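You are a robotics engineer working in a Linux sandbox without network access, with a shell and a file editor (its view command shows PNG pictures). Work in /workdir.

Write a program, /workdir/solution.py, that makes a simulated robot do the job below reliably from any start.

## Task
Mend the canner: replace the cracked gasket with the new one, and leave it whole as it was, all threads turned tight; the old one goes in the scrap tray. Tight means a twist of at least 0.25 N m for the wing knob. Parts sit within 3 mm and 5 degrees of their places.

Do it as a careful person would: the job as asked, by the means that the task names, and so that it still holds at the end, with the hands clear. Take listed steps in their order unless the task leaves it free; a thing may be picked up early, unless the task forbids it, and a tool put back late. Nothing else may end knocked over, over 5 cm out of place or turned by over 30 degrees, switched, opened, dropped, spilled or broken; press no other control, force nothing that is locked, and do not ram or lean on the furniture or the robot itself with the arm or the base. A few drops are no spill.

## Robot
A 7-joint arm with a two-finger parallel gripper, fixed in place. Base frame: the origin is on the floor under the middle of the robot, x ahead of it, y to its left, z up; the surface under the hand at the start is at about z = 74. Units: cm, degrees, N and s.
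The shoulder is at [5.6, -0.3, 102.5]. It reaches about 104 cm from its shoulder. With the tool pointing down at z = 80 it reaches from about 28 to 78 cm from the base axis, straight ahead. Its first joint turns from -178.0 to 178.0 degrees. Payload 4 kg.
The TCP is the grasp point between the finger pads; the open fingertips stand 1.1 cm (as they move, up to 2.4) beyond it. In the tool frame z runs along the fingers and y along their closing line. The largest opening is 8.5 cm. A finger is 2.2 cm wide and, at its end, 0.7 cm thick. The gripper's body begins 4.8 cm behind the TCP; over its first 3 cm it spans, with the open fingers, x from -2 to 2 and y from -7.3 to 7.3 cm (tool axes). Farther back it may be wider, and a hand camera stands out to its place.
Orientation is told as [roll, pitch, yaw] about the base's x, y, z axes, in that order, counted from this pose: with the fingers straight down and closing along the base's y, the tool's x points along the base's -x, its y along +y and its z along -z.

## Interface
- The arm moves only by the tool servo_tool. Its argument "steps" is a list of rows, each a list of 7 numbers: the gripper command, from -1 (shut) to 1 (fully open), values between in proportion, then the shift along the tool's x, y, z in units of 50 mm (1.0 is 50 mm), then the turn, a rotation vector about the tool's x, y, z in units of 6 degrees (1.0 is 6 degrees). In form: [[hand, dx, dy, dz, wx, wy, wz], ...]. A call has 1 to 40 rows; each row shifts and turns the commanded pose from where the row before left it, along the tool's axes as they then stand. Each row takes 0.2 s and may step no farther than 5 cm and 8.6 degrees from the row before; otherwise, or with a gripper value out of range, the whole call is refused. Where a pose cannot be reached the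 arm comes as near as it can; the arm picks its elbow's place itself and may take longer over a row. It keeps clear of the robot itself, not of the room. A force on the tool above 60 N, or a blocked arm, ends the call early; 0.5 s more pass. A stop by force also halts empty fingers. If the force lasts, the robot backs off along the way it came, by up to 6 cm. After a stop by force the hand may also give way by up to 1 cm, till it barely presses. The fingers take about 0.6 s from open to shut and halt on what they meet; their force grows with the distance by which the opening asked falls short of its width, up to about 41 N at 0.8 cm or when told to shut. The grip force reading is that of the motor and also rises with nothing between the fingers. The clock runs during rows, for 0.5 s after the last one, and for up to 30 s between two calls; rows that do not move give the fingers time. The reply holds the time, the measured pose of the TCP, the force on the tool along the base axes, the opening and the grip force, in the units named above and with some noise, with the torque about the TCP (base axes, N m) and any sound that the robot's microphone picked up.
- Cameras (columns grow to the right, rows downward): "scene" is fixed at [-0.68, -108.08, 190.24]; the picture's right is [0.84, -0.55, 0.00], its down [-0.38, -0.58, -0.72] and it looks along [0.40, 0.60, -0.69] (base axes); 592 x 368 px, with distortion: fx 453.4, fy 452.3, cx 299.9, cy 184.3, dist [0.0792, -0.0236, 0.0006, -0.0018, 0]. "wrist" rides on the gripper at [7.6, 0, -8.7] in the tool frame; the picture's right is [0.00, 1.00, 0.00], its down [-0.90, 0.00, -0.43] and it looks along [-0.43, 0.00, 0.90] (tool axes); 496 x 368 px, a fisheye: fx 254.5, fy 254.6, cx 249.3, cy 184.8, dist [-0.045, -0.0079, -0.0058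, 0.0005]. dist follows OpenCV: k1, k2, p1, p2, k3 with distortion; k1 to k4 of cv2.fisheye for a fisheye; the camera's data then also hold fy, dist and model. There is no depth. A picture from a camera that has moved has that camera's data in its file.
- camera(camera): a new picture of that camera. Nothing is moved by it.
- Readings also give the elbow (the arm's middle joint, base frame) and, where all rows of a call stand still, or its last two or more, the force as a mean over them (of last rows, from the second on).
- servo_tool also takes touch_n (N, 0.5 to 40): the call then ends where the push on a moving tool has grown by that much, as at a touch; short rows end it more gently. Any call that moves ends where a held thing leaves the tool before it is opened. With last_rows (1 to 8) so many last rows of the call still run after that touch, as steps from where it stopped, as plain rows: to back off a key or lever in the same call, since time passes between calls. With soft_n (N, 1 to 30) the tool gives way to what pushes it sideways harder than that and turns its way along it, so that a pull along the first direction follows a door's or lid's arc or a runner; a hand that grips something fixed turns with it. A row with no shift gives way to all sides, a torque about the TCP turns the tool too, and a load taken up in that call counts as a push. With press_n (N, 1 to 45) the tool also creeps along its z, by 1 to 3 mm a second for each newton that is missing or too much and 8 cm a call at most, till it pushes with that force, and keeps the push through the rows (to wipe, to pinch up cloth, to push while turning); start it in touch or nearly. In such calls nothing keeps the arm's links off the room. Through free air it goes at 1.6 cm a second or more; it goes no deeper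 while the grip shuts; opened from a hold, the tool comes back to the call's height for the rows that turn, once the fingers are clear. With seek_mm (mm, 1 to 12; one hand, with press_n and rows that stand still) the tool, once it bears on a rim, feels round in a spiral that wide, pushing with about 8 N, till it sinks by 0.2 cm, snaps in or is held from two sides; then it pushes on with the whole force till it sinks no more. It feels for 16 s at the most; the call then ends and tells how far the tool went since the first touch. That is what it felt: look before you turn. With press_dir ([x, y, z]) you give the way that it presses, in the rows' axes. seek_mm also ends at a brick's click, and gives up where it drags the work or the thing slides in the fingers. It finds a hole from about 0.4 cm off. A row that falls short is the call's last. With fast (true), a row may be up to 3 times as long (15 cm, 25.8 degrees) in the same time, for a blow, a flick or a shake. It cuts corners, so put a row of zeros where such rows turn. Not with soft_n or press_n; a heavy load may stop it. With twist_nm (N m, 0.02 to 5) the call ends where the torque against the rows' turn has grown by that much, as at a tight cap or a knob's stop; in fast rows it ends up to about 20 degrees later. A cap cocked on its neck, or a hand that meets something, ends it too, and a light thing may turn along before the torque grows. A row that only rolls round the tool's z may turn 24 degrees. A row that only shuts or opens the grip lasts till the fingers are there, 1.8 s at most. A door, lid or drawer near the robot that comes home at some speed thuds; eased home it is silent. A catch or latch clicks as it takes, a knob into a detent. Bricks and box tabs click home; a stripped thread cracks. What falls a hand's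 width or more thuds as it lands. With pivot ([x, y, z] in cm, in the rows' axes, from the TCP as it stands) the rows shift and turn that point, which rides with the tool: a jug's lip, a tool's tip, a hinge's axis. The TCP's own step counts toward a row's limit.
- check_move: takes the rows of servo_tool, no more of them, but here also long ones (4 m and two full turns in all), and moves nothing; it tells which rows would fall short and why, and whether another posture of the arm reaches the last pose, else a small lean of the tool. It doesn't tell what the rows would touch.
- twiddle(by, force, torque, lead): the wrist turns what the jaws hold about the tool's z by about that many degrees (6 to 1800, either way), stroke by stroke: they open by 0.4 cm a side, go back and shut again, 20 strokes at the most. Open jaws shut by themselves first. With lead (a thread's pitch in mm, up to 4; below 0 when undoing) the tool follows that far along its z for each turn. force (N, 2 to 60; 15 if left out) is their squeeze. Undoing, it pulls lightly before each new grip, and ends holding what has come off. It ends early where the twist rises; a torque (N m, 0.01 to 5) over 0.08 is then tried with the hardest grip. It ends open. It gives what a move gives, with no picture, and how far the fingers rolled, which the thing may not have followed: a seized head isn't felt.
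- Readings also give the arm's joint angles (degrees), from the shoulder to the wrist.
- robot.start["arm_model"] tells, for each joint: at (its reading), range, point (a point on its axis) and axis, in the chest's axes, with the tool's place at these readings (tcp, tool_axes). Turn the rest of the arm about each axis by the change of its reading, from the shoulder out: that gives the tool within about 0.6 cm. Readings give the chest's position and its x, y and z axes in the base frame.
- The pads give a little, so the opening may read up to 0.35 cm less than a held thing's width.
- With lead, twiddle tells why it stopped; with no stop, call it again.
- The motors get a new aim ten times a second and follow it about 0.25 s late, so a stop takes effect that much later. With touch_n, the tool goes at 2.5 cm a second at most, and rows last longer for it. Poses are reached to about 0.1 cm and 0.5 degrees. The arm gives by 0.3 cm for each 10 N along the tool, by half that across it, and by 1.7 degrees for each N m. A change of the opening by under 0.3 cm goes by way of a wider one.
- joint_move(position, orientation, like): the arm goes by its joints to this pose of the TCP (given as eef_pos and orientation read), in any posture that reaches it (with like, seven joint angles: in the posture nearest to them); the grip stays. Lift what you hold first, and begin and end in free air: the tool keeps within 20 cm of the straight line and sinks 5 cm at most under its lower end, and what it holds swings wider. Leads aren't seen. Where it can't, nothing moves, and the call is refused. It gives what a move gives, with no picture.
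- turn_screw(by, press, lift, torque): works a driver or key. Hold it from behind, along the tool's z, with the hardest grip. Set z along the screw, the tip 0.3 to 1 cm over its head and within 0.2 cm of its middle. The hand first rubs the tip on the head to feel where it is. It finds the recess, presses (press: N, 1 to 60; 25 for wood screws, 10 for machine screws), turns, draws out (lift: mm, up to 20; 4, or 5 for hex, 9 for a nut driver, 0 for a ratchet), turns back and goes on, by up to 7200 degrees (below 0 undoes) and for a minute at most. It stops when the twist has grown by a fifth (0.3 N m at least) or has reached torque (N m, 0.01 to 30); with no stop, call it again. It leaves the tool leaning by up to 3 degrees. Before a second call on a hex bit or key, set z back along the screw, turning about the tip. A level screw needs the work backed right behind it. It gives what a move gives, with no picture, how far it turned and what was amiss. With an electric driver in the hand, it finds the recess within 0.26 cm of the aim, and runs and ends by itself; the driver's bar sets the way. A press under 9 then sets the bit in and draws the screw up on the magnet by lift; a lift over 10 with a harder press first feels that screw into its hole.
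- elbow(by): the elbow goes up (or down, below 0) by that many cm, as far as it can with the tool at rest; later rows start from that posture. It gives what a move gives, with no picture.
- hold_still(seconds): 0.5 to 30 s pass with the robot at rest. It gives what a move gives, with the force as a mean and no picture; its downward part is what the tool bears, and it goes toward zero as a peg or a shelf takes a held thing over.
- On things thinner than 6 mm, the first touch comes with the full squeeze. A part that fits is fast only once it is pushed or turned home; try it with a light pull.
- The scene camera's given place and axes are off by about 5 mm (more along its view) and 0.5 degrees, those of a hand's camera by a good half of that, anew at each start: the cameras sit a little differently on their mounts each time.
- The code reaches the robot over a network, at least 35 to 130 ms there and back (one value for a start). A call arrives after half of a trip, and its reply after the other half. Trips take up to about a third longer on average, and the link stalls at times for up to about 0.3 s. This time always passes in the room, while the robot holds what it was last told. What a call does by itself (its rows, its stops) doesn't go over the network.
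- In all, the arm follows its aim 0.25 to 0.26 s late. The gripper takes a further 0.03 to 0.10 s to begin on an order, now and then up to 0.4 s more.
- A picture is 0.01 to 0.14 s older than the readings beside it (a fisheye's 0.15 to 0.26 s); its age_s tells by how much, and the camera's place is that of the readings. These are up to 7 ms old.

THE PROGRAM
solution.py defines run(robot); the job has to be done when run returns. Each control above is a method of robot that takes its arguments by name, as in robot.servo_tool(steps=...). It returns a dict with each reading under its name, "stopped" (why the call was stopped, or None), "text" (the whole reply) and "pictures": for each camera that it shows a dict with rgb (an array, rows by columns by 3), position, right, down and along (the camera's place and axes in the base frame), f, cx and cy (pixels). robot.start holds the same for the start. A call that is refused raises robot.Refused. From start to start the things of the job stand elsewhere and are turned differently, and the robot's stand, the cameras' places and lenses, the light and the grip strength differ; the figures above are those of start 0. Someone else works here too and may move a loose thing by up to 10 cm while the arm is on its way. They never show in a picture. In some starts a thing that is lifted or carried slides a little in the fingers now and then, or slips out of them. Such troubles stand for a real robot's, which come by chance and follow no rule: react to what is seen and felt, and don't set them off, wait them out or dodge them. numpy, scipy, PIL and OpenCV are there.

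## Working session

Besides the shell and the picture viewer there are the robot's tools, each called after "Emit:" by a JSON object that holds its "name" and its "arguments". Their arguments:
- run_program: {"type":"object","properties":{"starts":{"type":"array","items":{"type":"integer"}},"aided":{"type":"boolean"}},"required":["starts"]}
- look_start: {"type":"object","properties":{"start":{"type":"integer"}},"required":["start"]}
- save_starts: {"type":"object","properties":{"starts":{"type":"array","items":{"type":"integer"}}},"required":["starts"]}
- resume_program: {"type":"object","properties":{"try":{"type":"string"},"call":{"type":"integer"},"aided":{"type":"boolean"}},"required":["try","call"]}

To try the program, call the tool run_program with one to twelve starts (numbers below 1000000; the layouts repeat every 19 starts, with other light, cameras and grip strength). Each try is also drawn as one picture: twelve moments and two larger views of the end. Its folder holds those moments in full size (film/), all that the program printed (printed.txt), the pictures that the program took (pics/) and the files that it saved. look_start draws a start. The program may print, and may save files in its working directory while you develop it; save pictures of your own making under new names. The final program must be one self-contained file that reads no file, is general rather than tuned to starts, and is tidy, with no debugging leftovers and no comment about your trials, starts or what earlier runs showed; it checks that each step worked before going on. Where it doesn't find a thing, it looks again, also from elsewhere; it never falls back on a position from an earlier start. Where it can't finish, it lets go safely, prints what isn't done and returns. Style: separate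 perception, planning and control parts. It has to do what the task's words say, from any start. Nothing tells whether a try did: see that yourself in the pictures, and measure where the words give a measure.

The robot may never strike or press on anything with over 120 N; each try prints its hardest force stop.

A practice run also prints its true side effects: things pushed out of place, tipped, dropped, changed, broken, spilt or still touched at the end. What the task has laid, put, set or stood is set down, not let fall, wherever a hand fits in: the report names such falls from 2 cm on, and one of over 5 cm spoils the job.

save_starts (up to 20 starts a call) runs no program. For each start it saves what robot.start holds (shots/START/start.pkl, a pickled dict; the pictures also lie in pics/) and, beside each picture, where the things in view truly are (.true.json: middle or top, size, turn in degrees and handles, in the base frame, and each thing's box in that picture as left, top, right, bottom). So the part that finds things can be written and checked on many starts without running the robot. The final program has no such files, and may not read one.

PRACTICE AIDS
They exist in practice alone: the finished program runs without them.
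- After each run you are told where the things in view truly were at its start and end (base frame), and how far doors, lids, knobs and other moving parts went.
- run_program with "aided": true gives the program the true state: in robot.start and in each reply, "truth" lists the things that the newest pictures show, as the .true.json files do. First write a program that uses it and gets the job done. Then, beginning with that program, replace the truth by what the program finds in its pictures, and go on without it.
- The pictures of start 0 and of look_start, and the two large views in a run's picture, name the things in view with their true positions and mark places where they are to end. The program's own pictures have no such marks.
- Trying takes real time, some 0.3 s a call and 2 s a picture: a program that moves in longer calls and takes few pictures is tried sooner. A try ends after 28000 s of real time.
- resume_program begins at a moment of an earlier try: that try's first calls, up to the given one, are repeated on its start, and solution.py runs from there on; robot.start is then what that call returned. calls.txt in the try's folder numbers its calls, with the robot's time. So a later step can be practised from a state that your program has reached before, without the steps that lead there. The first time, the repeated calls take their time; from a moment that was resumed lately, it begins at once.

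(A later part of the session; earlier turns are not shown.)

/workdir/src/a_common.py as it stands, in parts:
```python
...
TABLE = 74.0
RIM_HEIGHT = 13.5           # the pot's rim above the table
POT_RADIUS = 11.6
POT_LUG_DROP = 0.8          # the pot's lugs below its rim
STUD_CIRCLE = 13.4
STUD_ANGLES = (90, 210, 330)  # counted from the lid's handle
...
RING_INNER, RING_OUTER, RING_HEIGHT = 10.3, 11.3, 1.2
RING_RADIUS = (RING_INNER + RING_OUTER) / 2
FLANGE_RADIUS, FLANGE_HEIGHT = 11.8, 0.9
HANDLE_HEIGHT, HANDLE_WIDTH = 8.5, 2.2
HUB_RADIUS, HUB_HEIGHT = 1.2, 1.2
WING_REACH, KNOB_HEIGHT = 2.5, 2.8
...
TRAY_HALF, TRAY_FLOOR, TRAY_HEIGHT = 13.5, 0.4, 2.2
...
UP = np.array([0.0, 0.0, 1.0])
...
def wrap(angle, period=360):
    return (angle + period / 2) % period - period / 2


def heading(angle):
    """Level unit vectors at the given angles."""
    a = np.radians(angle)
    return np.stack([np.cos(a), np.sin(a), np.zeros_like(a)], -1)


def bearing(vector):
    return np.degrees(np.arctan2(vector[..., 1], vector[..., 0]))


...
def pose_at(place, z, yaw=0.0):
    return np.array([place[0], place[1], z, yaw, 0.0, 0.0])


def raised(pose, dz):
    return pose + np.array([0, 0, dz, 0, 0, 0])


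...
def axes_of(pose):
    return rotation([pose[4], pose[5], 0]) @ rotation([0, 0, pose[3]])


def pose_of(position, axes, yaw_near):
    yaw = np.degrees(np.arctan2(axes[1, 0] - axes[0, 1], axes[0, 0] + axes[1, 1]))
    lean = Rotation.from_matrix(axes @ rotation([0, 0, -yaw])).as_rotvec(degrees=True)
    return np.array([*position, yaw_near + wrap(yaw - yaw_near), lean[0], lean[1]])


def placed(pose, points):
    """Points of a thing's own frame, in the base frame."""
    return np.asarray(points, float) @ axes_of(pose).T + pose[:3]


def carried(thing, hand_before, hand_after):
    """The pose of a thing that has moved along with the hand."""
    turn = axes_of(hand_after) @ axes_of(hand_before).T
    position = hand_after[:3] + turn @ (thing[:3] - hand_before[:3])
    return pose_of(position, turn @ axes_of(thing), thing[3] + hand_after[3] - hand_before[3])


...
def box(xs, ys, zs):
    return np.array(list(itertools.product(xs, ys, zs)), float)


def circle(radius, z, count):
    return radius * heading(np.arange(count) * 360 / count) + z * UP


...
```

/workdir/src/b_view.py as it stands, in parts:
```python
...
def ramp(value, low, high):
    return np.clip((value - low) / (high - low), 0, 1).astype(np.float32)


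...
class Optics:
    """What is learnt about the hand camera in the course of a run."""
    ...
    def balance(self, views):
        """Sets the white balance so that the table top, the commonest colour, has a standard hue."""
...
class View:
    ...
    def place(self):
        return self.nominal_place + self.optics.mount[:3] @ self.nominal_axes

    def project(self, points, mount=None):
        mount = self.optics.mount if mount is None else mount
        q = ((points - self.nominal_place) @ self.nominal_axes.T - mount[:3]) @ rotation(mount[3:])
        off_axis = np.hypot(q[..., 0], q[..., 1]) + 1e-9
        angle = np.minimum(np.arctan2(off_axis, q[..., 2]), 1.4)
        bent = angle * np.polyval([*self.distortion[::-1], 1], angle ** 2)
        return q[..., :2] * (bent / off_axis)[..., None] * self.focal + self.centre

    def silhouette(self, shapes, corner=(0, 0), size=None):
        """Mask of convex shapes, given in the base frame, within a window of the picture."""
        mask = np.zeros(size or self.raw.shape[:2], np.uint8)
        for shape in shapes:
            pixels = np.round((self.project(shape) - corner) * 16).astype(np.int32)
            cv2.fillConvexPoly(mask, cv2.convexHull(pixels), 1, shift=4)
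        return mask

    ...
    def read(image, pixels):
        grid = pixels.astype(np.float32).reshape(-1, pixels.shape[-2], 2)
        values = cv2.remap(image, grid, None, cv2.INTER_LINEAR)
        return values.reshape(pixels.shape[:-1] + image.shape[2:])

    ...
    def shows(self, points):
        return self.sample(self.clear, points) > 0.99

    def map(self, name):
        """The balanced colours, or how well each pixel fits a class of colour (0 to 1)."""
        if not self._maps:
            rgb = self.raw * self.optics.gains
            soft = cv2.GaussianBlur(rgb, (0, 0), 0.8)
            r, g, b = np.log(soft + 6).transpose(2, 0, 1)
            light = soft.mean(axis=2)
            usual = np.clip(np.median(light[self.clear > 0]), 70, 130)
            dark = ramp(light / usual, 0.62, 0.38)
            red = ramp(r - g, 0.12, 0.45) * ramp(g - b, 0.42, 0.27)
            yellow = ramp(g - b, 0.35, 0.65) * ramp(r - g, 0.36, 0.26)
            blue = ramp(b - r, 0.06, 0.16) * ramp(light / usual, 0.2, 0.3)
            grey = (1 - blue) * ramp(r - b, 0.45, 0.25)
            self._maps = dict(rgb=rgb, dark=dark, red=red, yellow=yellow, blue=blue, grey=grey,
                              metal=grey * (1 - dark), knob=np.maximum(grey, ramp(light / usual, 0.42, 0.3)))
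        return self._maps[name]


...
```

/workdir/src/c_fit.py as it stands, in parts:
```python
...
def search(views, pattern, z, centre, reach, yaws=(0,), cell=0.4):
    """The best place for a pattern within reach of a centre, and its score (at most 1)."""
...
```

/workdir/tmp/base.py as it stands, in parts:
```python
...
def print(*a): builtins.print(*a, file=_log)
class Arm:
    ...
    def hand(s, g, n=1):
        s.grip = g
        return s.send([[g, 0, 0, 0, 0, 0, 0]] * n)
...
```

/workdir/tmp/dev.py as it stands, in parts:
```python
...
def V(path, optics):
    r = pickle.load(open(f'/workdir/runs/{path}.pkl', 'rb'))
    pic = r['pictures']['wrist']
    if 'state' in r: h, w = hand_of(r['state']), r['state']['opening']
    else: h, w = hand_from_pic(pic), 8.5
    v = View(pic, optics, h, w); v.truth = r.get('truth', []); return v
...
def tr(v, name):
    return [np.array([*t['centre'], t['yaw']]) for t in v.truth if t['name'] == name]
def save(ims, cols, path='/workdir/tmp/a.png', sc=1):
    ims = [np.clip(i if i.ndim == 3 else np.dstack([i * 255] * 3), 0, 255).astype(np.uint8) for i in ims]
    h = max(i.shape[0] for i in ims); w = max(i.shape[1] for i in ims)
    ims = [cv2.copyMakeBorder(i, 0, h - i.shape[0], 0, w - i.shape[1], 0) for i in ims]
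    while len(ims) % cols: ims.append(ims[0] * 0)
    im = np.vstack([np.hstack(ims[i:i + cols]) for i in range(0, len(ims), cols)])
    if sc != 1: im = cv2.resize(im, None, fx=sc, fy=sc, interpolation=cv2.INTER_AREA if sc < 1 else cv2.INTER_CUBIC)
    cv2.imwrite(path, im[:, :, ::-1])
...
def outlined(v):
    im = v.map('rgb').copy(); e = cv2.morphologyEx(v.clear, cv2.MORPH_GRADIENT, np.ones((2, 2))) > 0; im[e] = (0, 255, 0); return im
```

View /workdir/tmp/a.png

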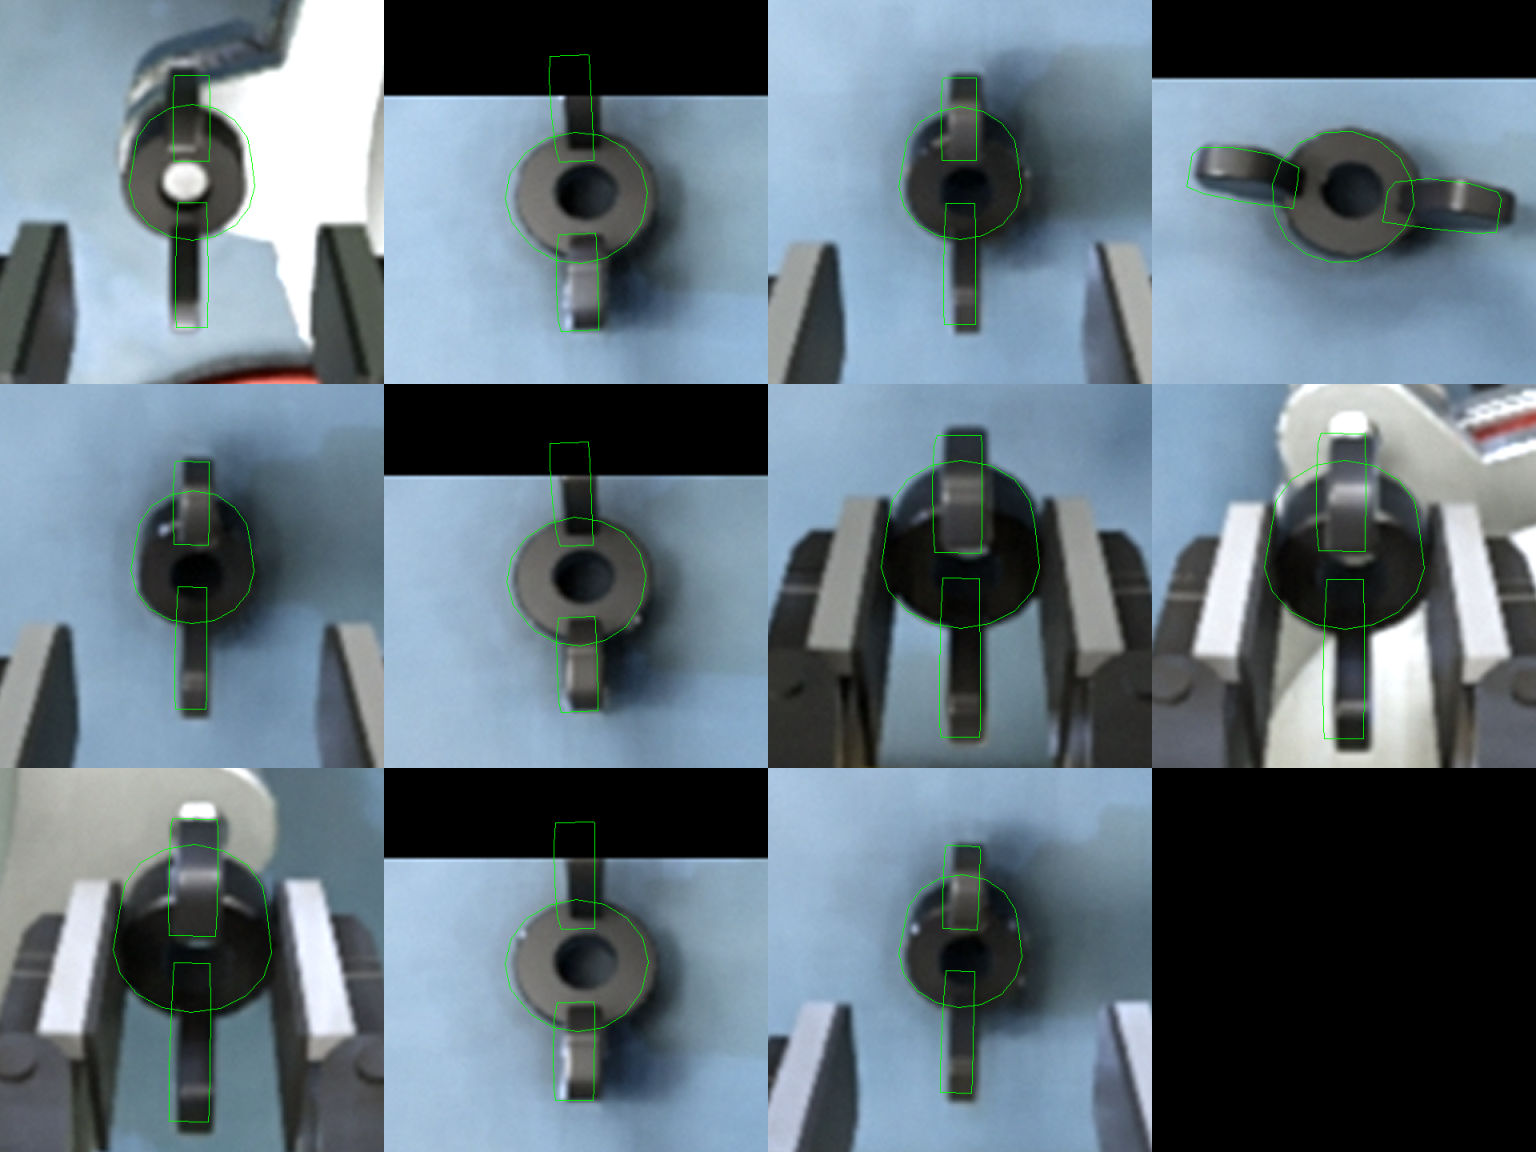

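```bash
cd /workdir; python3 - <<'EOF'
import re
p='src/a_common.py'; s=open(p).read()
s=s.replace("POT_RADIUS = 11.6\nPOT_LUG_DROP = 0.8          # the pot's lugs below its rim\n","POT_RADIUS = 11.8\n")
open(p,'w').write(s)
EOF
cat > src/d_things.py <<'EOF'


# =============================================================================
# Perception: what the things of the job look like
# =============================================================================

def about_studs(points):
    """The same points at each stud; x counts outward from the stud."""
    points = np.asarray(points, float) + [STUD_CIRCLE, 0, 0]
    return np.vstack([placed(pose_at((0, 0), 0, a), points) for a in STUD_ANGLES])


def between_lugs(points, margin):
    distance = np.min([np.abs(wrap(bearing(points) - a)) for a in STUD_ANGLES], axis=0)
    return points[distance > margin]


def lug_outline(radius, taper, z):
    """Points and normals of three tapered, round-ended lugs."""
    normals = heading(np.linspace(taper - 90, 90 - taper, 15))
    points = radius * normals
    for side, length in itertools.product((-1, 1), (0.3, 0.6, 0.9, 1.2, 1.5)):
        normal = heading(side * (90 - taper))
        points = np.vstack([points, radius * normal + length * heading(side * (180 - taper))])
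        normals = np.vstack([normals, normal])
    return about_studs(points + z * UP), about_studs(normals) - about_studs(0 * normals)


def lid_outline():
    rim = between_lugs(circle(FLANGE_RADIUS, FLANGE_HEIGHT, 120), 13)
    points, normals = lug_outline(1.5, 15.0, FLANGE_HEIGHT)
    return Outline(np.vstack([rim, points]), np.vstack([heading(bearing(rim)), normals]), None)


def lugged_pattern(radius, z):
    beside_lugs = [(0, 2.9, z), (0, -2.9, z), (2.3, 0, z), (1.6, 1.9, z), (1.6, -1.9, z)]
    return [Patch("blue", circle(radius - 0.7, z, 60), -1.0),
            Patch("blue", between_lugs(circle(radius + 1.0, z, 60), 16), 1.0),
            Patch("blue", about_studs(circle(0.9, z, 8)), -0.7),
            Patch("blue", about_studs(beside_lugs), 0.4)]


def ring_pattern(name):
    return [Patch(name, circle(RING_RADIUS + offset, 0.7 * RING_HEIGHT, 90), weight)
            for offset, weight in ((0, 1.0), (1.7, -0.5), (-1.7, -0.5))]


def square(half, z, count):
    """Points along the sides of a square, short of its corners, and their outward normals."""
    side = box((half,), np.linspace(-0.8, 0.8, count) * half, (z,))
    turns = [pose_at((0, 0), 0, a) for a in (0, 90, 180, 270)]
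    return np.vstack([placed(t, side) for t in turns]), np.repeat(heading([t[3] for t in turns]), count, axis=0)


def knob_shapes():
    """The hub and the two wings."""
    hub = np.vstack([circle(HUB_RADIUS, z, 16) for z in (0, HUB_HEIGHT)])
    profile = np.vstack([circle(0.9, 0, 12)[:, :2] + [WING_REACH - 0.9, KNOB_HEIGHT - 0.9], [0.8, HUB_HEIGHT]])
    wing = np.array([(x, y, z) for x, z in profile for y in (-0.27, 0.27)])
    return [hub, wing, wing * [-1, 1, 1]]


LID_OUTLINE = lid_outline()
POT_OUTLINE = Outline(*lug_outline(1.37, 17.7, 0.0), None)
RING_OUTLINE = Outline(np.vstack([circle(r, RING_HEIGHT, 120) for r in (RING_OUTER, RING_INNER)]),
                       np.vstack([circle(r, 0, 120) for r in (1, -1)]), RING_HEIGHT)
TRAY_OUTLINE = Outline(*square(TRAY_HALF, TRAY_HEIGHT, 20), TRAY_HEIGHT)
KNOB_SHAPES = knob_shapes()

LID_PATTERN = lugged_pattern(FLANGE_RADIUS, FLANGE_HEIGHT) + [
    Patch("dark", box(np.linspace(-4, 4, 9), (-0.5, 0.5), (HANDLE_HEIGHT,)), 0.7),
    Patch("metal", box(np.linspace(-4, 4, 9), (-5, -7), (2.0,)), 0.4)]
POT_PATTERN = lugged_pattern(POT_RADIUS, 0.0)
TRAY_PATTERN = [Patch("yellow", square(TRAY_HALF + offset, TRAY_HEIGHT / 2, 15)[0], weight)
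                for offset, weight in ((-1.2, 1.0), (-7.0, 0.5), (1.4, -1.0))]
KNOB_PATTERN = [Patch("knob", np.vstack([circle(r, HUB_HEIGHT, 8) for r in (0.4, 0.8)]), 1.0),
                Patch("knob", circle(3.6, HUB_HEIGHT, 24), -1.0)]


def knob_match(view, pose):
    """How well the silhouette of a knob at this pose covers the knob-coloured pixels (at most 1)."""
    middle = placed(pose, [0, 0, KNOB_HEIGHT / 2])
    half = int(min(3.6 * view.focal[0] / np.linalg.norm(middle - view.place), 120))
    corner = np.round(view.project(middle)) - half
    zoom = np.array([[2, 0, -2 * corner[0]], [0, 2, -2 * corner[1]]])
    size = (4 * half, 4 * half)
    mask = view.silhouette([placed(pose, s) for s in KNOB_SHAPES], corner, size, zoom=2)
    halo = cv2.dilate(mask, np.ones((half // 4 | 1,) * 2, np.uint8)) - mask
    clear = cv2.warpAffine(view.clear, zoom, size)
    colour = cv2.warpAffine(view.map("knob"), zoom, size) * clear
    return (colour[mask > 0].sum() - colour[halo > 0].sum()) / max(clear[mask > 0].sum(), 0.3 * mask.sum(), 1)


def fit_knob(views, guess, moves):
    """Improves a knob's pose by ever smaller steps along the given moves."""
    def quality(pose):
        return np.mean([knob_match(v, pose) for v in views])

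    pose, best = guess, quality(guess)
    for scale in (1, 1, 0.5, 0.5, 0.25, 0.25, 0.12):
        for move, sign in itertools.product(moves, (scale, -scale)):
            for _ in range(4):
                score = quality(pose + sign * move)
                if score <= best:
                    break
                pose, best = pose + sign * move, score
    return pose, best


def fit_upright_knob(views, place):
    """The pose of a knob that stands near a place, turned any way."""
    turned = [pose_at(place, place[2], yaw) for yaw in range(0, 180, 12)]
    guess = max(turned, key=lambda pose: sum(knob_match(v, pose) for v in views))
    return fit_knob(views, guess, np.diag([0.2, 0.2, 0, 6, 0, 0])[[0, 1, 3]])
EOF
python3 - <<'EOF'
p='/workdir/src/b_view.py'; s=open(p).read()
s=s.replace('''    def silhouette(self, shapes, corner=(0, 0), size=None):''','''    def silhouette(self, shapes, corner=(0, 0), size=None, zoom=1):''')
s=s.replace("np.round((self.project(shape) - corner) * 16)","np.round((self.project(shape) - corner) * zoom * 16)")
s=s.replace("knob=np.maximum(grey, ramp(light / usual, 0.42, 0.3)))","knob=np.maximum(grey * ramp(light / usual, 1.0, 0.75), ramp(light / usual, 0.42, 0.3)))")
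open(p,'w').write(s)
EOF
cd tmp; cat > t12.py <<'EOF'
from dev import *
o = Optics(); o.balance([V('008_start22/s1', o), V('008_start22/s2', o)]); o.mount=np.array([0.12,0.18,0.34,-0.06,0.2,-0.12])
def crop(v, p, name=None):
    c = v.project(p[:3]+1.4*UP)
    sc=3; x0,y0 = c-55
    M = np.array([[sc,0,-sc*x0],[0,sc,-sc*y0]])
    src = v.map('rgb')*1.5 if name is None else np.dstack([v.map(name)*255]*3)
    im = cv2.warpAffine(np.clip(src,0,255).astype(np.uint8), M, (330,330), flags=cv2.INTER_CUBIC)
    for s in KNOB_SHAPES:
        q = cv2.convexHull(((v.project(placed(p, s))-[x0,y0])*sc).astype(np.int32)); cv2.polylines(im,[q],True,(0,255,0),1)
    return im
if __name__=='__main__':
  ims=[]
  for n in ['009_start3/k0a','009_start3/k0b','010_start3/k1a','010_start3/k1b','012_start3/k2a','014_start3/t0a','014_start3/t1a','010_start3/k0e','012_start3/k2e','009_start3/cal0','009_start3/cal1']:
    v = V(n, o)
    for t in v.truth:
        if t['name']!='wing knob': continue
        p = pose_at(t['centre'], t['foot_top_z'][0], t['yaw'])
        if np.linalg.norm(p[:3]-v.place)>30 or not v.shows(p[None,:3]+UP)[0]: continue
        t0=time.time()
        if p[2]<75: g, s = search([v], KNOB_PATTERN, TABLE, p+[2,1,0,0,0,0], 4, cell=0.2)
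        else: g, s = p+[.2,-.2,0,0,0,0], 0
        f, q = fit_upright_knob([v], g)
        print(n, p[:4], 'search', (g-p)[:2], round(s,2), 'fit', (f-p)[:2], round(wrap(f[3]-p[3],180),1), round(q,2), round(time.time()-t0,2))
        ims += [crop(v,f), crop(v,f,'knob')]
  save(ims[:48], 8, sc=0.6)
EOF
python3 t12.py
```

```text
009_start3/k0a [ 65.7   1.9  89.6 -38. ] search [ 0.2 -0.2] 0 fit [0.13 0.1 ] 0.5 0.79 0.06
009_start3/k0b [ 65.6   2.   90.4 -47. ] search [ 0.2 -0.2] 0 fit [0.15 0.05] 0.5 0.84 0.06
010_start3/k1a [ 44.4  -6.7  89.6 -38. ] search [ 0.2 -0.2] 0 fit [0.2  0.02] -0.3 0.77 0.06
010_start3/k1b [44.4 -6.7 90.4 48. ] search [ 0.2 -0.2] 0 fit [ 0.2 -0.6] 78.0 0.69 0.05
010_start3/k1b [ 62.7 -21.1  89.6 -38. ] search [ 0.2 -0.2] 0 fit [ 0.03 -0.2 ] 8.0 0.68 0.02
012_start3/k2a [ 62.7 -21.1  89.6 -38. ] search [ 0.2 -0.2] 0 fit [0.07 0.  ] -0.3 0.72 0.06
014_start3/t0a [ 33.  -16.1  74.   90. ] search [ 0.6 -0.8] 0.88 fit [0.2  0.02] 1.5 0.82 0.07
014_start3/t0a [ 33.  -25.9  74.   88. ] search [0.4 0.8] 0.89 fit [ 0.18 -0.05] 0.5 0.79 0.06
014_start3/t1a [ 34.   -6.6  74.  173. ] search [ 0.4 -0.2] 0.88 fit [0.2  0.03] -0.5 0.8 0.07
014_start3/t1a [ 33.  -16.1  74.   90. ] search [-0.  -0.2] 0.88 fit [ 0.18 -0.08] 0.0 0.78 0.05
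010_start3/k0e [ 34.   -6.6  74.  173. ] search [0.4 0.2] 0.97 fit [0.1  0.07] -0.5 0.77 0.05
012_start3/k2e [ 33.  -16.1  74.   90. ] search [-0. -0.] 0.99 fit [ 0.15 -0.  ] 0.0 0.79 0.04
012_start3/k2e [ 33.  -25.9  74.   88. ] search [-0.  0.] 1.0 fit [ 0.2  -0.05] -1.0 0.75 0.03
009_start3/cal0 [ 44.3  -6.9  89.6 -38. ] search [ 0.2 -0.2] 0 fit [0.05 0.  ] 2.0 0.74 0.03
009_start3/cal0 [ 62.6 -21.1  89.6 -38. ] search [ 0.2 -0.2] 0 fit [0.07 0.05] -1.0 0.72 0.03
009_start3/cal1 [ 65.7   1.9  89.6 -38. ] search [ 0.2 -0.2] 0 fit [ 0.05 -0.03] -1.0 0.84 0.04
009_start3/cal1 [ 62.6 -21.1  89.6 -38. ] search [ 0.2 -0.2] 0 fit [0.2  0.13] -2.5 0.82 0.03
```

View /workdir/tmp/a.png

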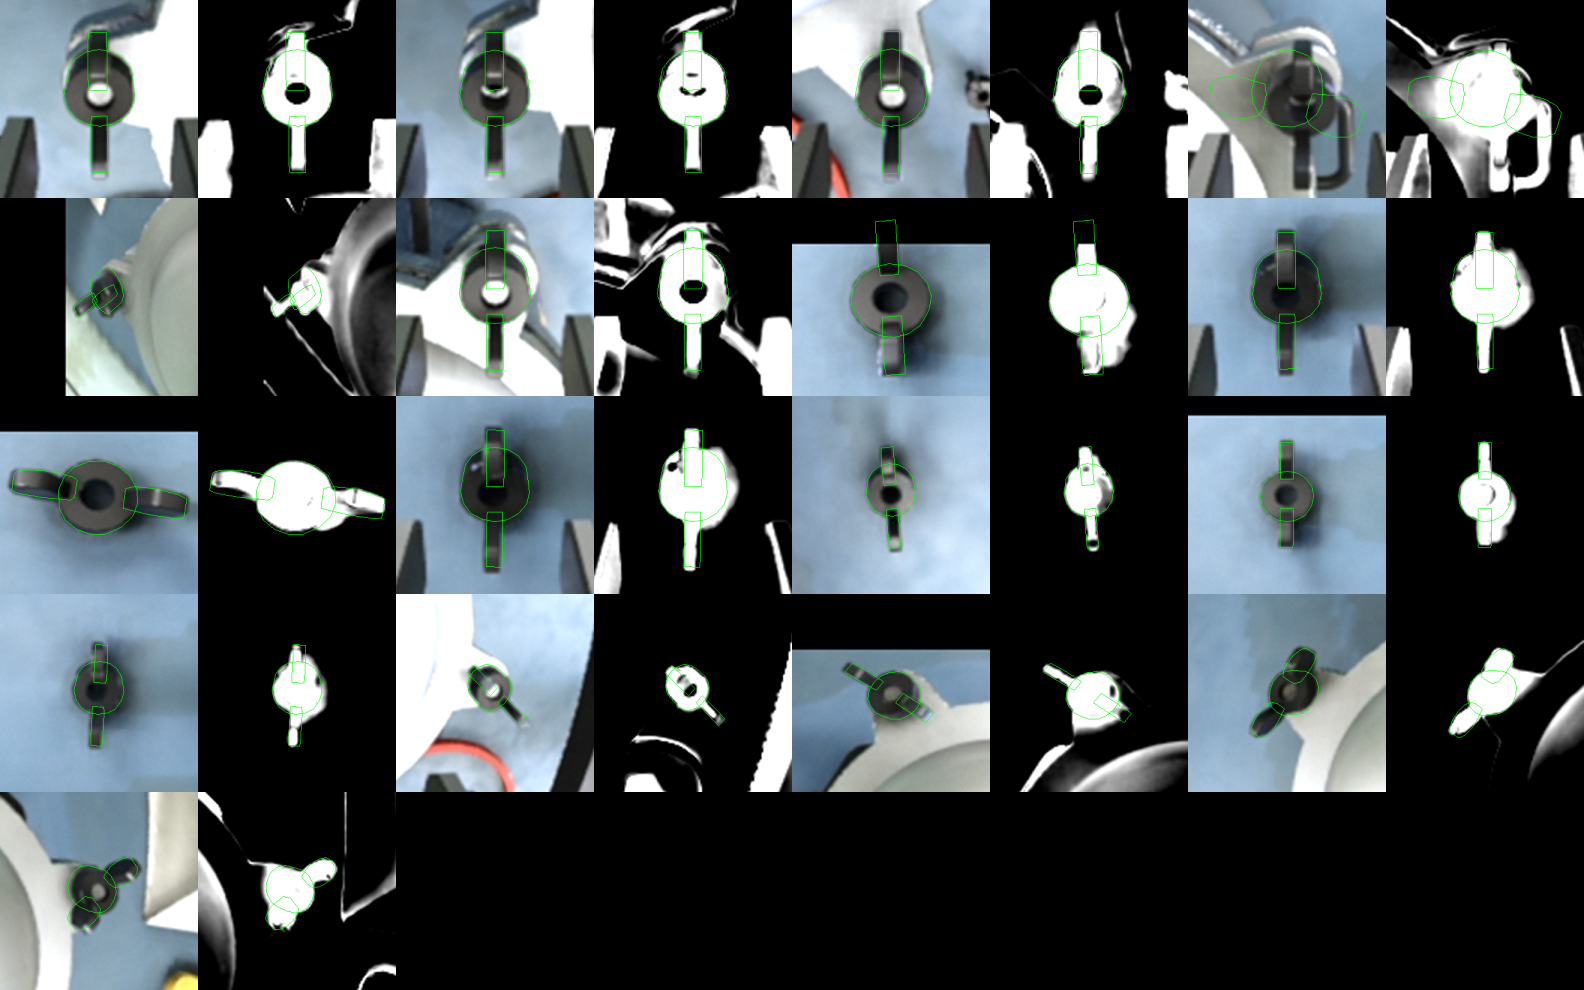

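```bash
cd /workdir; python3 - <<'EOF'
p='/workdir/src/d_things.py'; s=open(p).read()
a=s.index('def knob_match'); b=s.index('def fit_knob(')
s=s[:a]+'''def slopes_of(image):
    return np.dstack([cv2.Sobel(image, cv2.CV_32F, 1, 0), cv2.Sobel(image, cv2.CV_32F, 0, 1)]) / 8


class KnobWindow:
    """The part of a view around a knob, enlarged, for comparing with a knob's silhouette."""

    def __init__(self, view, pose):
        middle = placed(pose, [0, 0, KNOB_HEIGHT / 2])
        self.view = view
        self.scale = view.focal[0] / np.linalg.norm(middle - view.place)
        self.zoom = 24 / self.scale
        self.corner = view.project(middle) - 5 * self.scale
        warp = self.zoom * np.column_stack([np.eye(2), -self.corner])
        self.clear, colour, pale = (cv2.warpAffine(image, warp, (240, 240), borderMode=cv2.BORDER_REPLICATE)
                                    for image in (view.clear, view.map("knob"), view.map("pale")))
        self.colour = colour * self.clear
        slopes = slopes_of(cv2.GaussianBlur(pale, (0, 0), 1.2))
        self.slopes = slopes * (self.clear / (np.linalg.norm(slopes, axis=2) + 0.03))[..., None]

    def match(self, pose):
        """How well a knob at this pose accounts for the colours and edges (at most 1)."""
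        mask = self.view.silhouette([placed(pose, s) for s in KNOB_SHAPES], self.corner, (240, 240), self.zoom)
        halo = cv2.dilate(mask, np.ones((13, 13), np.uint8)) > mask
        inside = mask > 0
        area = max(self.clear[inside].sum(), 0.4 * inside.sum(), 1)
        border = slopes_of(cv2.GaussianBlur(mask.astype(np.float32), (0, 0), 1.0))
        length = np.hypot(border[..., 0], border[..., 1])
        edges = -(border * self.slopes).sum() / max((length * self.clear).sum(), 0.4 * length.sum(), 1)
        return 0.3 * (self.colour[inside].sum() - self.colour[halo].sum()) / area + 0.7 * edges


'''+'''def fit_knob(views, guesses, moves):
    """Takes the best of the guesses and improves it by ever smaller steps along the given moves."""
    windows = [KnobWindow(v, guesses[0]) for v in views]

    def quality(candidate):
        return np.mean([w.match(candidate) for w in windows])

    pose = max(guesses, key=quality)
    best = quality(pose)
    for scale in (1, 1, 0.5, 0.5, 0.25, 0.25, 0.12):
        for move, step in itertools.product(moves, (scale, -scale)):
            for _ in range(4):
                score = quality(pose + step * move)
                if score <= best:
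                    break
                pose, best = pose + step * move, score
    return pose, best


def fit_upright_knob(views, place, doubt):
    """The pose of a knob that stands within doubt of a place, turned any way."""
    offsets = np.arange(-doubt, doubt + 0.01, 0.3)
    guesses = [pose_at(place[:2] + shift[:2], place[2], yaw)
               for shift in box(offsets, offsets, (0,)) for yaw in range(0, 180, 10)]
    return fit_knob(views, guesses, np.diag([0.2, 0.2, 0, 5, 0, 0])[[0, 1, 3]])
'''
open(p,'w').write(s)
p='/workdir/src/b_view.py'; s=open(p).read()
s=s.replace("metal=grey * (1 - dark), knob=","metal=grey * (1 - dark), pale=g + 1.5 * np.abs(b - r),\n                              knob=")
open(p,'w').write(s)
EOF
cd tmp; sed -i 's/fit_upright_knob(\[v\], g)/fit_upright_knob([v], g, 0.6 if p[2]<75 else 0.3)/; s/crop(v,f,.knob.)/crop(v,f,"knob")/' t12.py; python3 t12.py
```

```text
009_start3/k0a [ 65.7   1.9  89.6 -38. ] search [ 0.2 -0.2] 0 fit [0.12 0.1 ] 0.5 0.81 0.17
009_start3/k0b [ 65.6   2.   90.4 -47. ] search [ 0.2 -0.2] 0 fit [0.1 0.1] 0.1 0.81 0.16
010_start3/k1a [ 44.4  -6.7  89.6 -38. ] search [ 0.2 -0.2] 0 fit [0.15 0.05] -0.8 0.79 0.16
010_start3/k1b [44.4 -6.7 90.4 48. ] search [ 0.2 -0.2] 0 fit [0.15 0.  ] -0.5 0.69 0.16
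010_start3/k1b [ 62.7 -21.1  89.6 -38. ] search [ 0.2 -0.2] 0 fit [0.1 0. ] 0.5 0.67 0.15
012_start3/k2a [ 62.7 -21.1  89.6 -38. ] search [ 0.2 -0.2] 0 fit [0.08 0.  ] -0.8 0.72 0.16
014_start3/t0a [ 33.  -16.1  74.   90. ] search [ 0.6 -0.8] 0.88 fit [ 0.25 -0.05] 6.2 0.64 0.38
014_start3/t0a [ 33.  -25.9  74.   88. ] search [0.4 0.8] 0.89 fit [ 0.13 -0.08] -0.5 0.77 0.36
014_start3/t1a [ 34.   -6.6  74.  173. ] search [ 0.4 -0.2] 0.88 fit [0.2  0.02] 0.1 0.73 0.37
014_start3/t1a [ 33.  -16.1  74.   90. ] search [-0.  -0.2] 0.88 fit [ 0.1  -0.08] 0.0 0.77 0.38
010_start3/k0e [ 34.   -6.6  74.  173. ] search [0.4 0.2] 0.97 fit [0.08 0.07] 0.2 0.69 0.37
012_start3/k2e [ 33.  -16.1  74.   90. ] search [-0. -0.] 0.99 fit [ 0.2  -0.03] 1.2 0.67 0.36
012_start3/k2e [ 33.  -25.9  74.   88. ] search [-0.  0.] 1.0 fit [ 0.1  -0.05] -0.5 0.71 0.36
009_start3/cal0 [ 44.3  -6.9  89.6 -38. ] search [ 0.2 -0.2] 0 fit [0.05 0.02] 0.5 0.74 0.16
009_start3/cal0 [ 62.6 -21.1  89.6 -38. ] search [ 0.2 -0.2] 0 fit [ 0.2  -0.05] 1.8 0.66 0.15
009_start3/cal1 [ 65.7   1.9  89.6 -38. ] search [ 0.2 -0.2] 0 fit [0.1 0. ] -1.4 0.78 0.15
009_start3/cal1 [ 62.6 -21.1  89.6 -38. ] search [ 0.2 -0.2] 0 fit [0.23 0.05] -1.4 0.75 0.15
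```

```bash
cd /workdir/tmp; cat > t13.py <<'EOF'
from t12 import *
ims=[]
for n in ['014_start3/t0b','014_start3/t0c','014_start3/t0d','014_start3/t1b','014_start3/t1c','014_start3/t2b','014_start3/t2c','014_start3/t2d','012_start3/k1c','012_start3/k2c', '010_start3/k0c']:
    v = V(n, o)
    t = min([t for t in v.truth if t['name']=='wing knob'], key=lambda t: np.linalg.norm(np.array(t['centre'])-v.hand[:3]))
    p = pose_at(t['centre'], t['foot_top_z'][0], t['yaw'])
    g = raised(v.hand, -2.8)
    u = heading(v.hand[3]); w = heading(v.hand[3]+90)
    mv = np.array([[*u*0.15,0,0,0],[0,0,0.2,0,0,0],[*w*0.05,0,0,0],[0,0,0,3,0,0],[0,0,0,0,*w[:2]*4], [*u*0.1,0.15,0,0,0], [*(-u*0.1),0,0,*w[:2]*4]])
    for m in (mv, mv[[0,2,3]]):
        f,q = fit_knob([v],[g],m)
        print(n, v.opening, 'true', round((p-g)[:3]@u,2), round((p-g)[:3]@w,2), round((p-g)[2],2), round(wrap(p[3]-g[3],180),1), t['tilt'], '| fit', round((f-g)[:3]@u,2), round((f-g)[:3]@w,2), round((f-g)[2],2), round(f[3]-g[3],1), round(f[4:]@w[:2],1), round(q,2))
    ims += [crop(v,f), crop(v,f,'clear') if 0 else crop(v,f,'knob')]
save(ims[:48], 8, sc=0.6)
EOF
python3 t13.py
```

```text
Traceback (most recent call last):
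  File "/workdir/tmp/t13.py", line 9, in <module>
    mv = np.array([[*u*0.15,0,0,0],[0,0,0.2,0,0,0],[*w*0.05,0,0,0],[0,0,0,3,0,0],[0,0,0,0,*w[:2]*4], [*u*0.1,0.15,0,0,0], [*(-u*0.1),0,0,*w[:2]*4]])
ValueError: setting an array element with a sequence. The requested array has an inhomogeneous shape after 1 dimensions. The detected shape was (7,) + inhomogeneous part.
```

View /workdir/tmp/a.png

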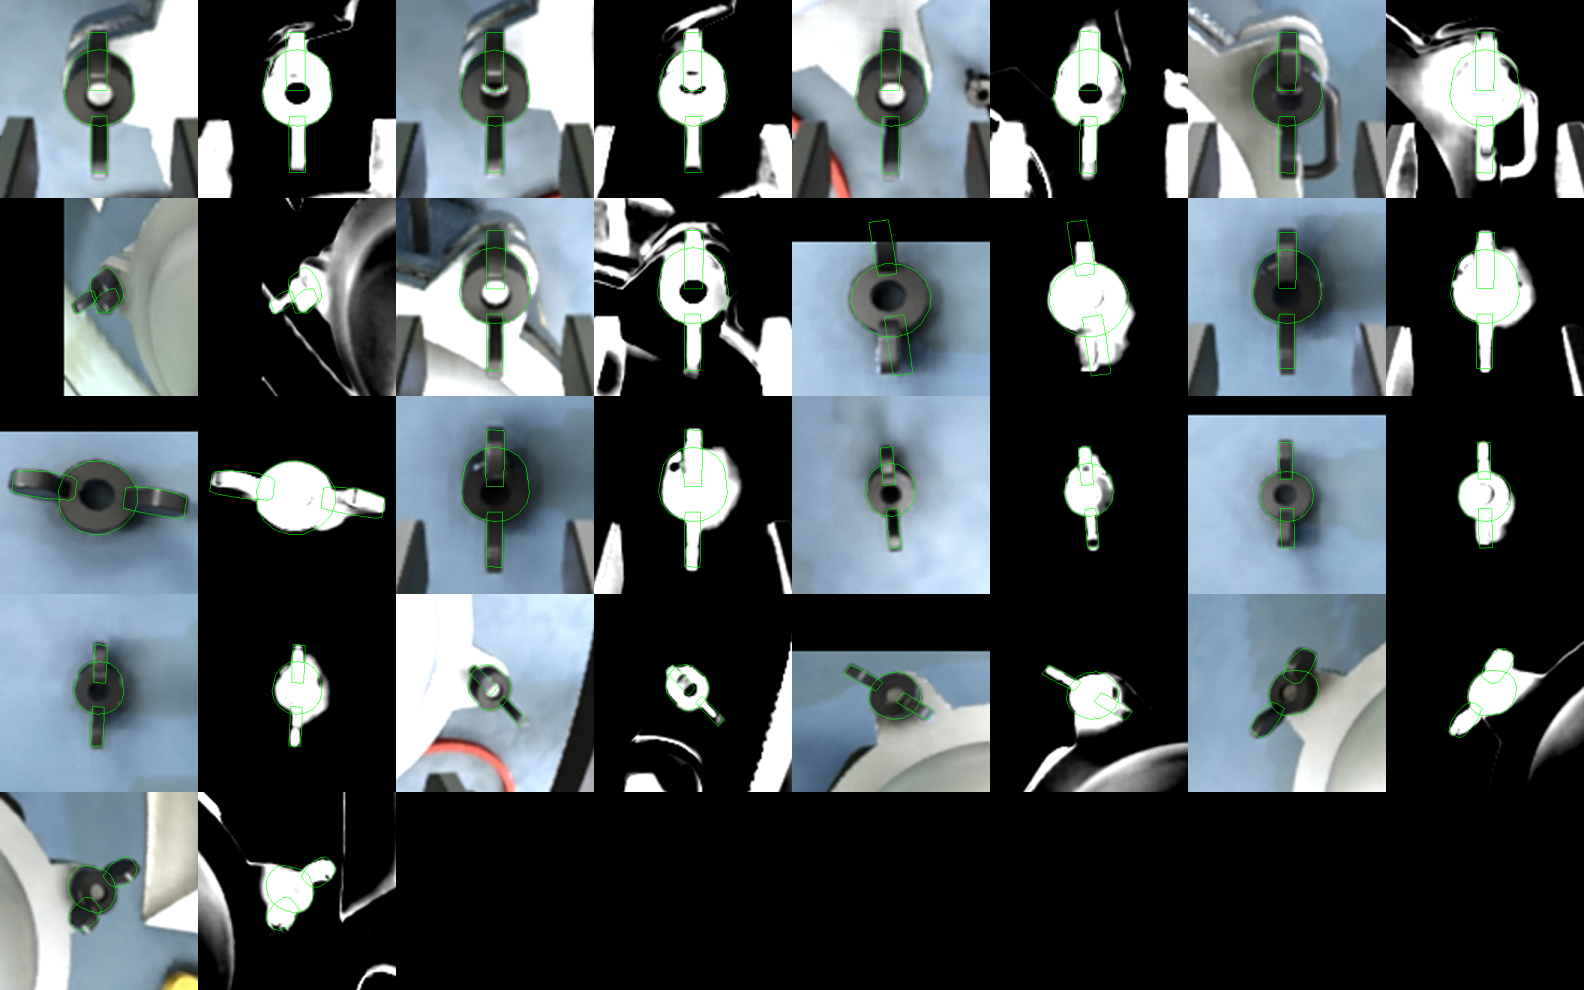

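```bash
cd /workdir; python3 - <<'EOF'
p='/workdir/src/a_common.py'; s=open(p).read()
s=s.replace('''def carried(thing''','''def shifted(pose, step):
    """A pose after a step that is given in its own frame."""
    return pose_of(placed(pose, step[:3]), axes_of(pose) @ axes_of(step), pose[3] + step[3])


def carried(thing''')
open(p,'w').write(s)
p='/workdir/src/d_things.py'; s=open(p).read()
s=s.replace('''                score = quality(pose + step * move)
                if score <= best:
                    break
                pose, best = pose + step * move, score''','''                trial = shifted(pose, step * move)
                score = quality(trial)
                if score <= best:
                    break
                pose, best = trial, score''')
open(p,'w').write(s)
EOF
cd tmp; cat > t13.py <<'EOF'
from t12 import *
ims=[]
for n in ['014_start3/t0b','014_start3/t0c','014_start3/t0d','014_start3/t1b','014_start3/t1c','014_start3/t2b','014_start3/t2c','014_start3/t2d','012_start3/k1c','012_start3/k2c', '010_start3/k0c']:
    v = V(n, o)
    t = min([t for t in v.truth if t['name']=='wing knob'], key=lambda t: np.linalg.norm(np.array(t['centre'])-v.hand[:3]))
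    p = pose_at(t['centre'], t['foot_top_z'][0], t['yaw'])
    g = raised(v.hand, -2.8)
    u = heading(v.hand[3]); w = heading(v.hand[3]+90)
    mv = np.array([[.15,0,0,0,0,0],[0,.05,0,0,0,0],[0,0,0,3,0,0],[0,0,.2,0,0,0],[-.1,0,.15,0,0,0],[-.1,0,0,0,0,4]])
    print(n, v.opening, 'true', round((p-g)[:3]@u,2), round((p-g)[:3]@w,2), round((p-g)[2],2), round(wrap(p[3]-g[3],180),1), t['tilt'], end='')
    for m in (mv, mv[:5], mv[:3]):
        f,q = fit_knob([v],[g],m)
        print(' | fit', round((f-g)[:3]@u,2), round((f-g)[:3]@w,2), round((f-g)[2],2), round(f[3]-g[3],1), round(f[4:]@w[:2],1), round(q,2), end='')
    print()
    ims += [crop(v,f), crop(v,f,'knob')]
save(ims[:48], 8, sc=0.6)
EOF
python3 t13.py
```

```text
014_start3/t0b 2.37 true -0.08 -0.0 -0.07 -0.0 0 | fit 0.18 0.09 -0.3 -0.0 -4.1 0.86 | fit 0.0 0.12 -0.1 0.0 -0.1 0.85 | fit -0.09 0.11 0.0 0.0 -0.1 0.85
014_start3/t0c 2.37 true -0.1 -0.03 -0.08 -0.1 0 | fit -0.21 0.11 0.27 0.0 0.1 0.79 | fit -0.21 0.11 0.27 0.0 0.1 0.79 | fit -0.06 0.1 0.0 0.8 0.1 0.78
014_start3/t0d 2.37 true -0.06 -0.01 -0.11 -0.1 0 | fit -0.19 0.07 0.3 -0.0 -0.4 0.76 | fit -0.2 0.07 0.3 0.0 0.1 0.76 | fit -0.04 0.07 0.0 0.0 0.1 0.75
014_start3/t1b 2.41 true -0.04 0.05 -0.07 -0.5 0 | fit 0.07 0.16 0.02 -0.4 -2.1 0.86 | fit -0.08 0.16 0.2 -0.4 -0.1 0.86 | fit 0.08 0.16 -0.0 0.0 -0.1 0.86
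014_start3/t1c 2.41 true 0.05 -0.02 -0.08 -1.3 0 | fit -0.03 0.03 0.22 0.0 0.1 0.8 | fit -0.03 0.03 0.22 0.0 0.1 0.8 | fit 0.07 0.07 -0.0 0.0 0.1 0.79
014_start3/t2b 0.0 true -0.06 -3.7 -2.25 89.6 0 | fit 0.2 0.29 0.58 8.3 -13.9 0.2 | fit -0.59 0.18 1.06 6.8 -0.0 0.17 | fit -0.01 0.25 -0.0 5.2 -0.0 0.15
014_start3/t2c 0.0 true -11.49 18.56 -3.11 -79.7 0 | fit -0.86 0.32 0.63 3.0 2.2 0.18 | fit -0.86 0.22 0.88 3.0 0.2 0.15 | fit -0.26 0.25 0.0 3.0 0.2 0.14
014_start3/t2d 0.0 true -11.24 18.43 -1.04 -79.7 0 | fit -0.4 0.25 0.48 3.0 0.2 0.19 | fit -0.4 0.25 0.48 3.0 0.2 0.19 | fit -0.17 0.3 0.0 3.0 0.2 0.18
012_start3/k1c 2.39 true 0.12 -0.02 -0.51 -0.3 0 | fit -0.28 0.17 0.31 3.0 -3.8 0.56 | fit -0.28 0.17 0.16 2.2 0.2 0.54 | fit -0.15 0.16 0.0 2.2 0.2 0.52
012_start3/k2c 2.39 true -0.03 -0.04 -0.01 -1.8 1 | fit 0.39 0.02 -0.61 -2.3 -4.1 0.87 | fit 0.16 0.02 -0.44 -1.5 -0.1 0.85 | fit -0.04 0.05 0.0 -1.5 -0.1 0.85
010_start3/k0c 2.38 true -0.05 0.06 -0.36 -0.1 0 | fit 0.05 0.08 -0.2 -0.0 -5.2 0.76 | fit -0.19 0.11 0.06 0.4 -0.2 0.75 | fit -0.17 0.07 -0.0 -0.4 -0.2 0.75
```

```bash
cd /workdir/tmp; cat > t14.py <<'EOF'
from t8 import *
o = Optics(); o.balance([V('008_start22/s1', o), V('008_start22/s2', o)]); o.mount=np.array([0.12,0.18,0.34,-0.06,0.2,-0.12])
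names = ['012_start3/o0','012_start3/o1','013_start3/g0','013_start3/g1','013_start3/g2','013_start3/g3','013_start3/g4','013_start3/g5','013_start3/n3']
ims=[]
for n in names:
    v = V(n, o); print(n, v.hand, v.opening, tr(v,'cracked gasket'), tr(v,'scrap tray'))
    ims.append(outlined(v))
save(ims,3)
EOF
python3 t14.py
```

```text
012_start3/o0 [ 57.45  -8.73 102.12  89.9    0.2   -0.2 ] 8.52 [array([ 57.7,  -8.7,  88.1, -38. ])] []
012_start3/o1 [ 57.66  -8.81 102.07 179.7    0.1   -0.1 ] 8.52 [array([ 57.7,  -8.7,  88.1, -38. ])] []
013_start3/g0 [ 57.71   1.91  97.95 180.    -0.1    0.3 ] 2.96 [array([ 57.7,  -8.7,  88.1, -38. ])] []
013_start3/g1 [ 57.78   1.91  90.31 179.9    0.2   -0.1 ] 0.92 [array([ 57.7,  -8.8,  88.3, -38. ])] []
013_start3/g2 [ 57.95   2.07  98.16 180.1    0.2    0.2 ] 0.92 [array([ 58. ,  -8.7,  96.2, -38. ])] []
013_start3/g3 [ 39.58 -41.19  97.89 180.1   -0.2   -0.  ] 0.92 [array([ 39.6, -51.9,  96. , -38. ])] [array([ 39.6, -51.9,  75.1, -97. ])]
013_start3/g4 [ 39.72 -40.96  79.27 180.1   -0.1   -0.  ] 0.92 [array([ 39.7, -51.7,  77.3, -37. ])] [array([ 39.6, -51.9,  75.1, -97. ])]
013_start3/g5 [ 39.83 -40.95  90.22 180.1   -0.1    0.1 ] 2.25 [array([ 39.8, -51.9,  75. , -37. ])] [array([ 39.6, -51.8,  75.1, -97. ])]
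013_start3/n3 [ 57.7    2.12  94.04 180.1    0.2    0.  ] 0.89 [array([ 39.8, -51.9,  75. , -37. ])] []
```

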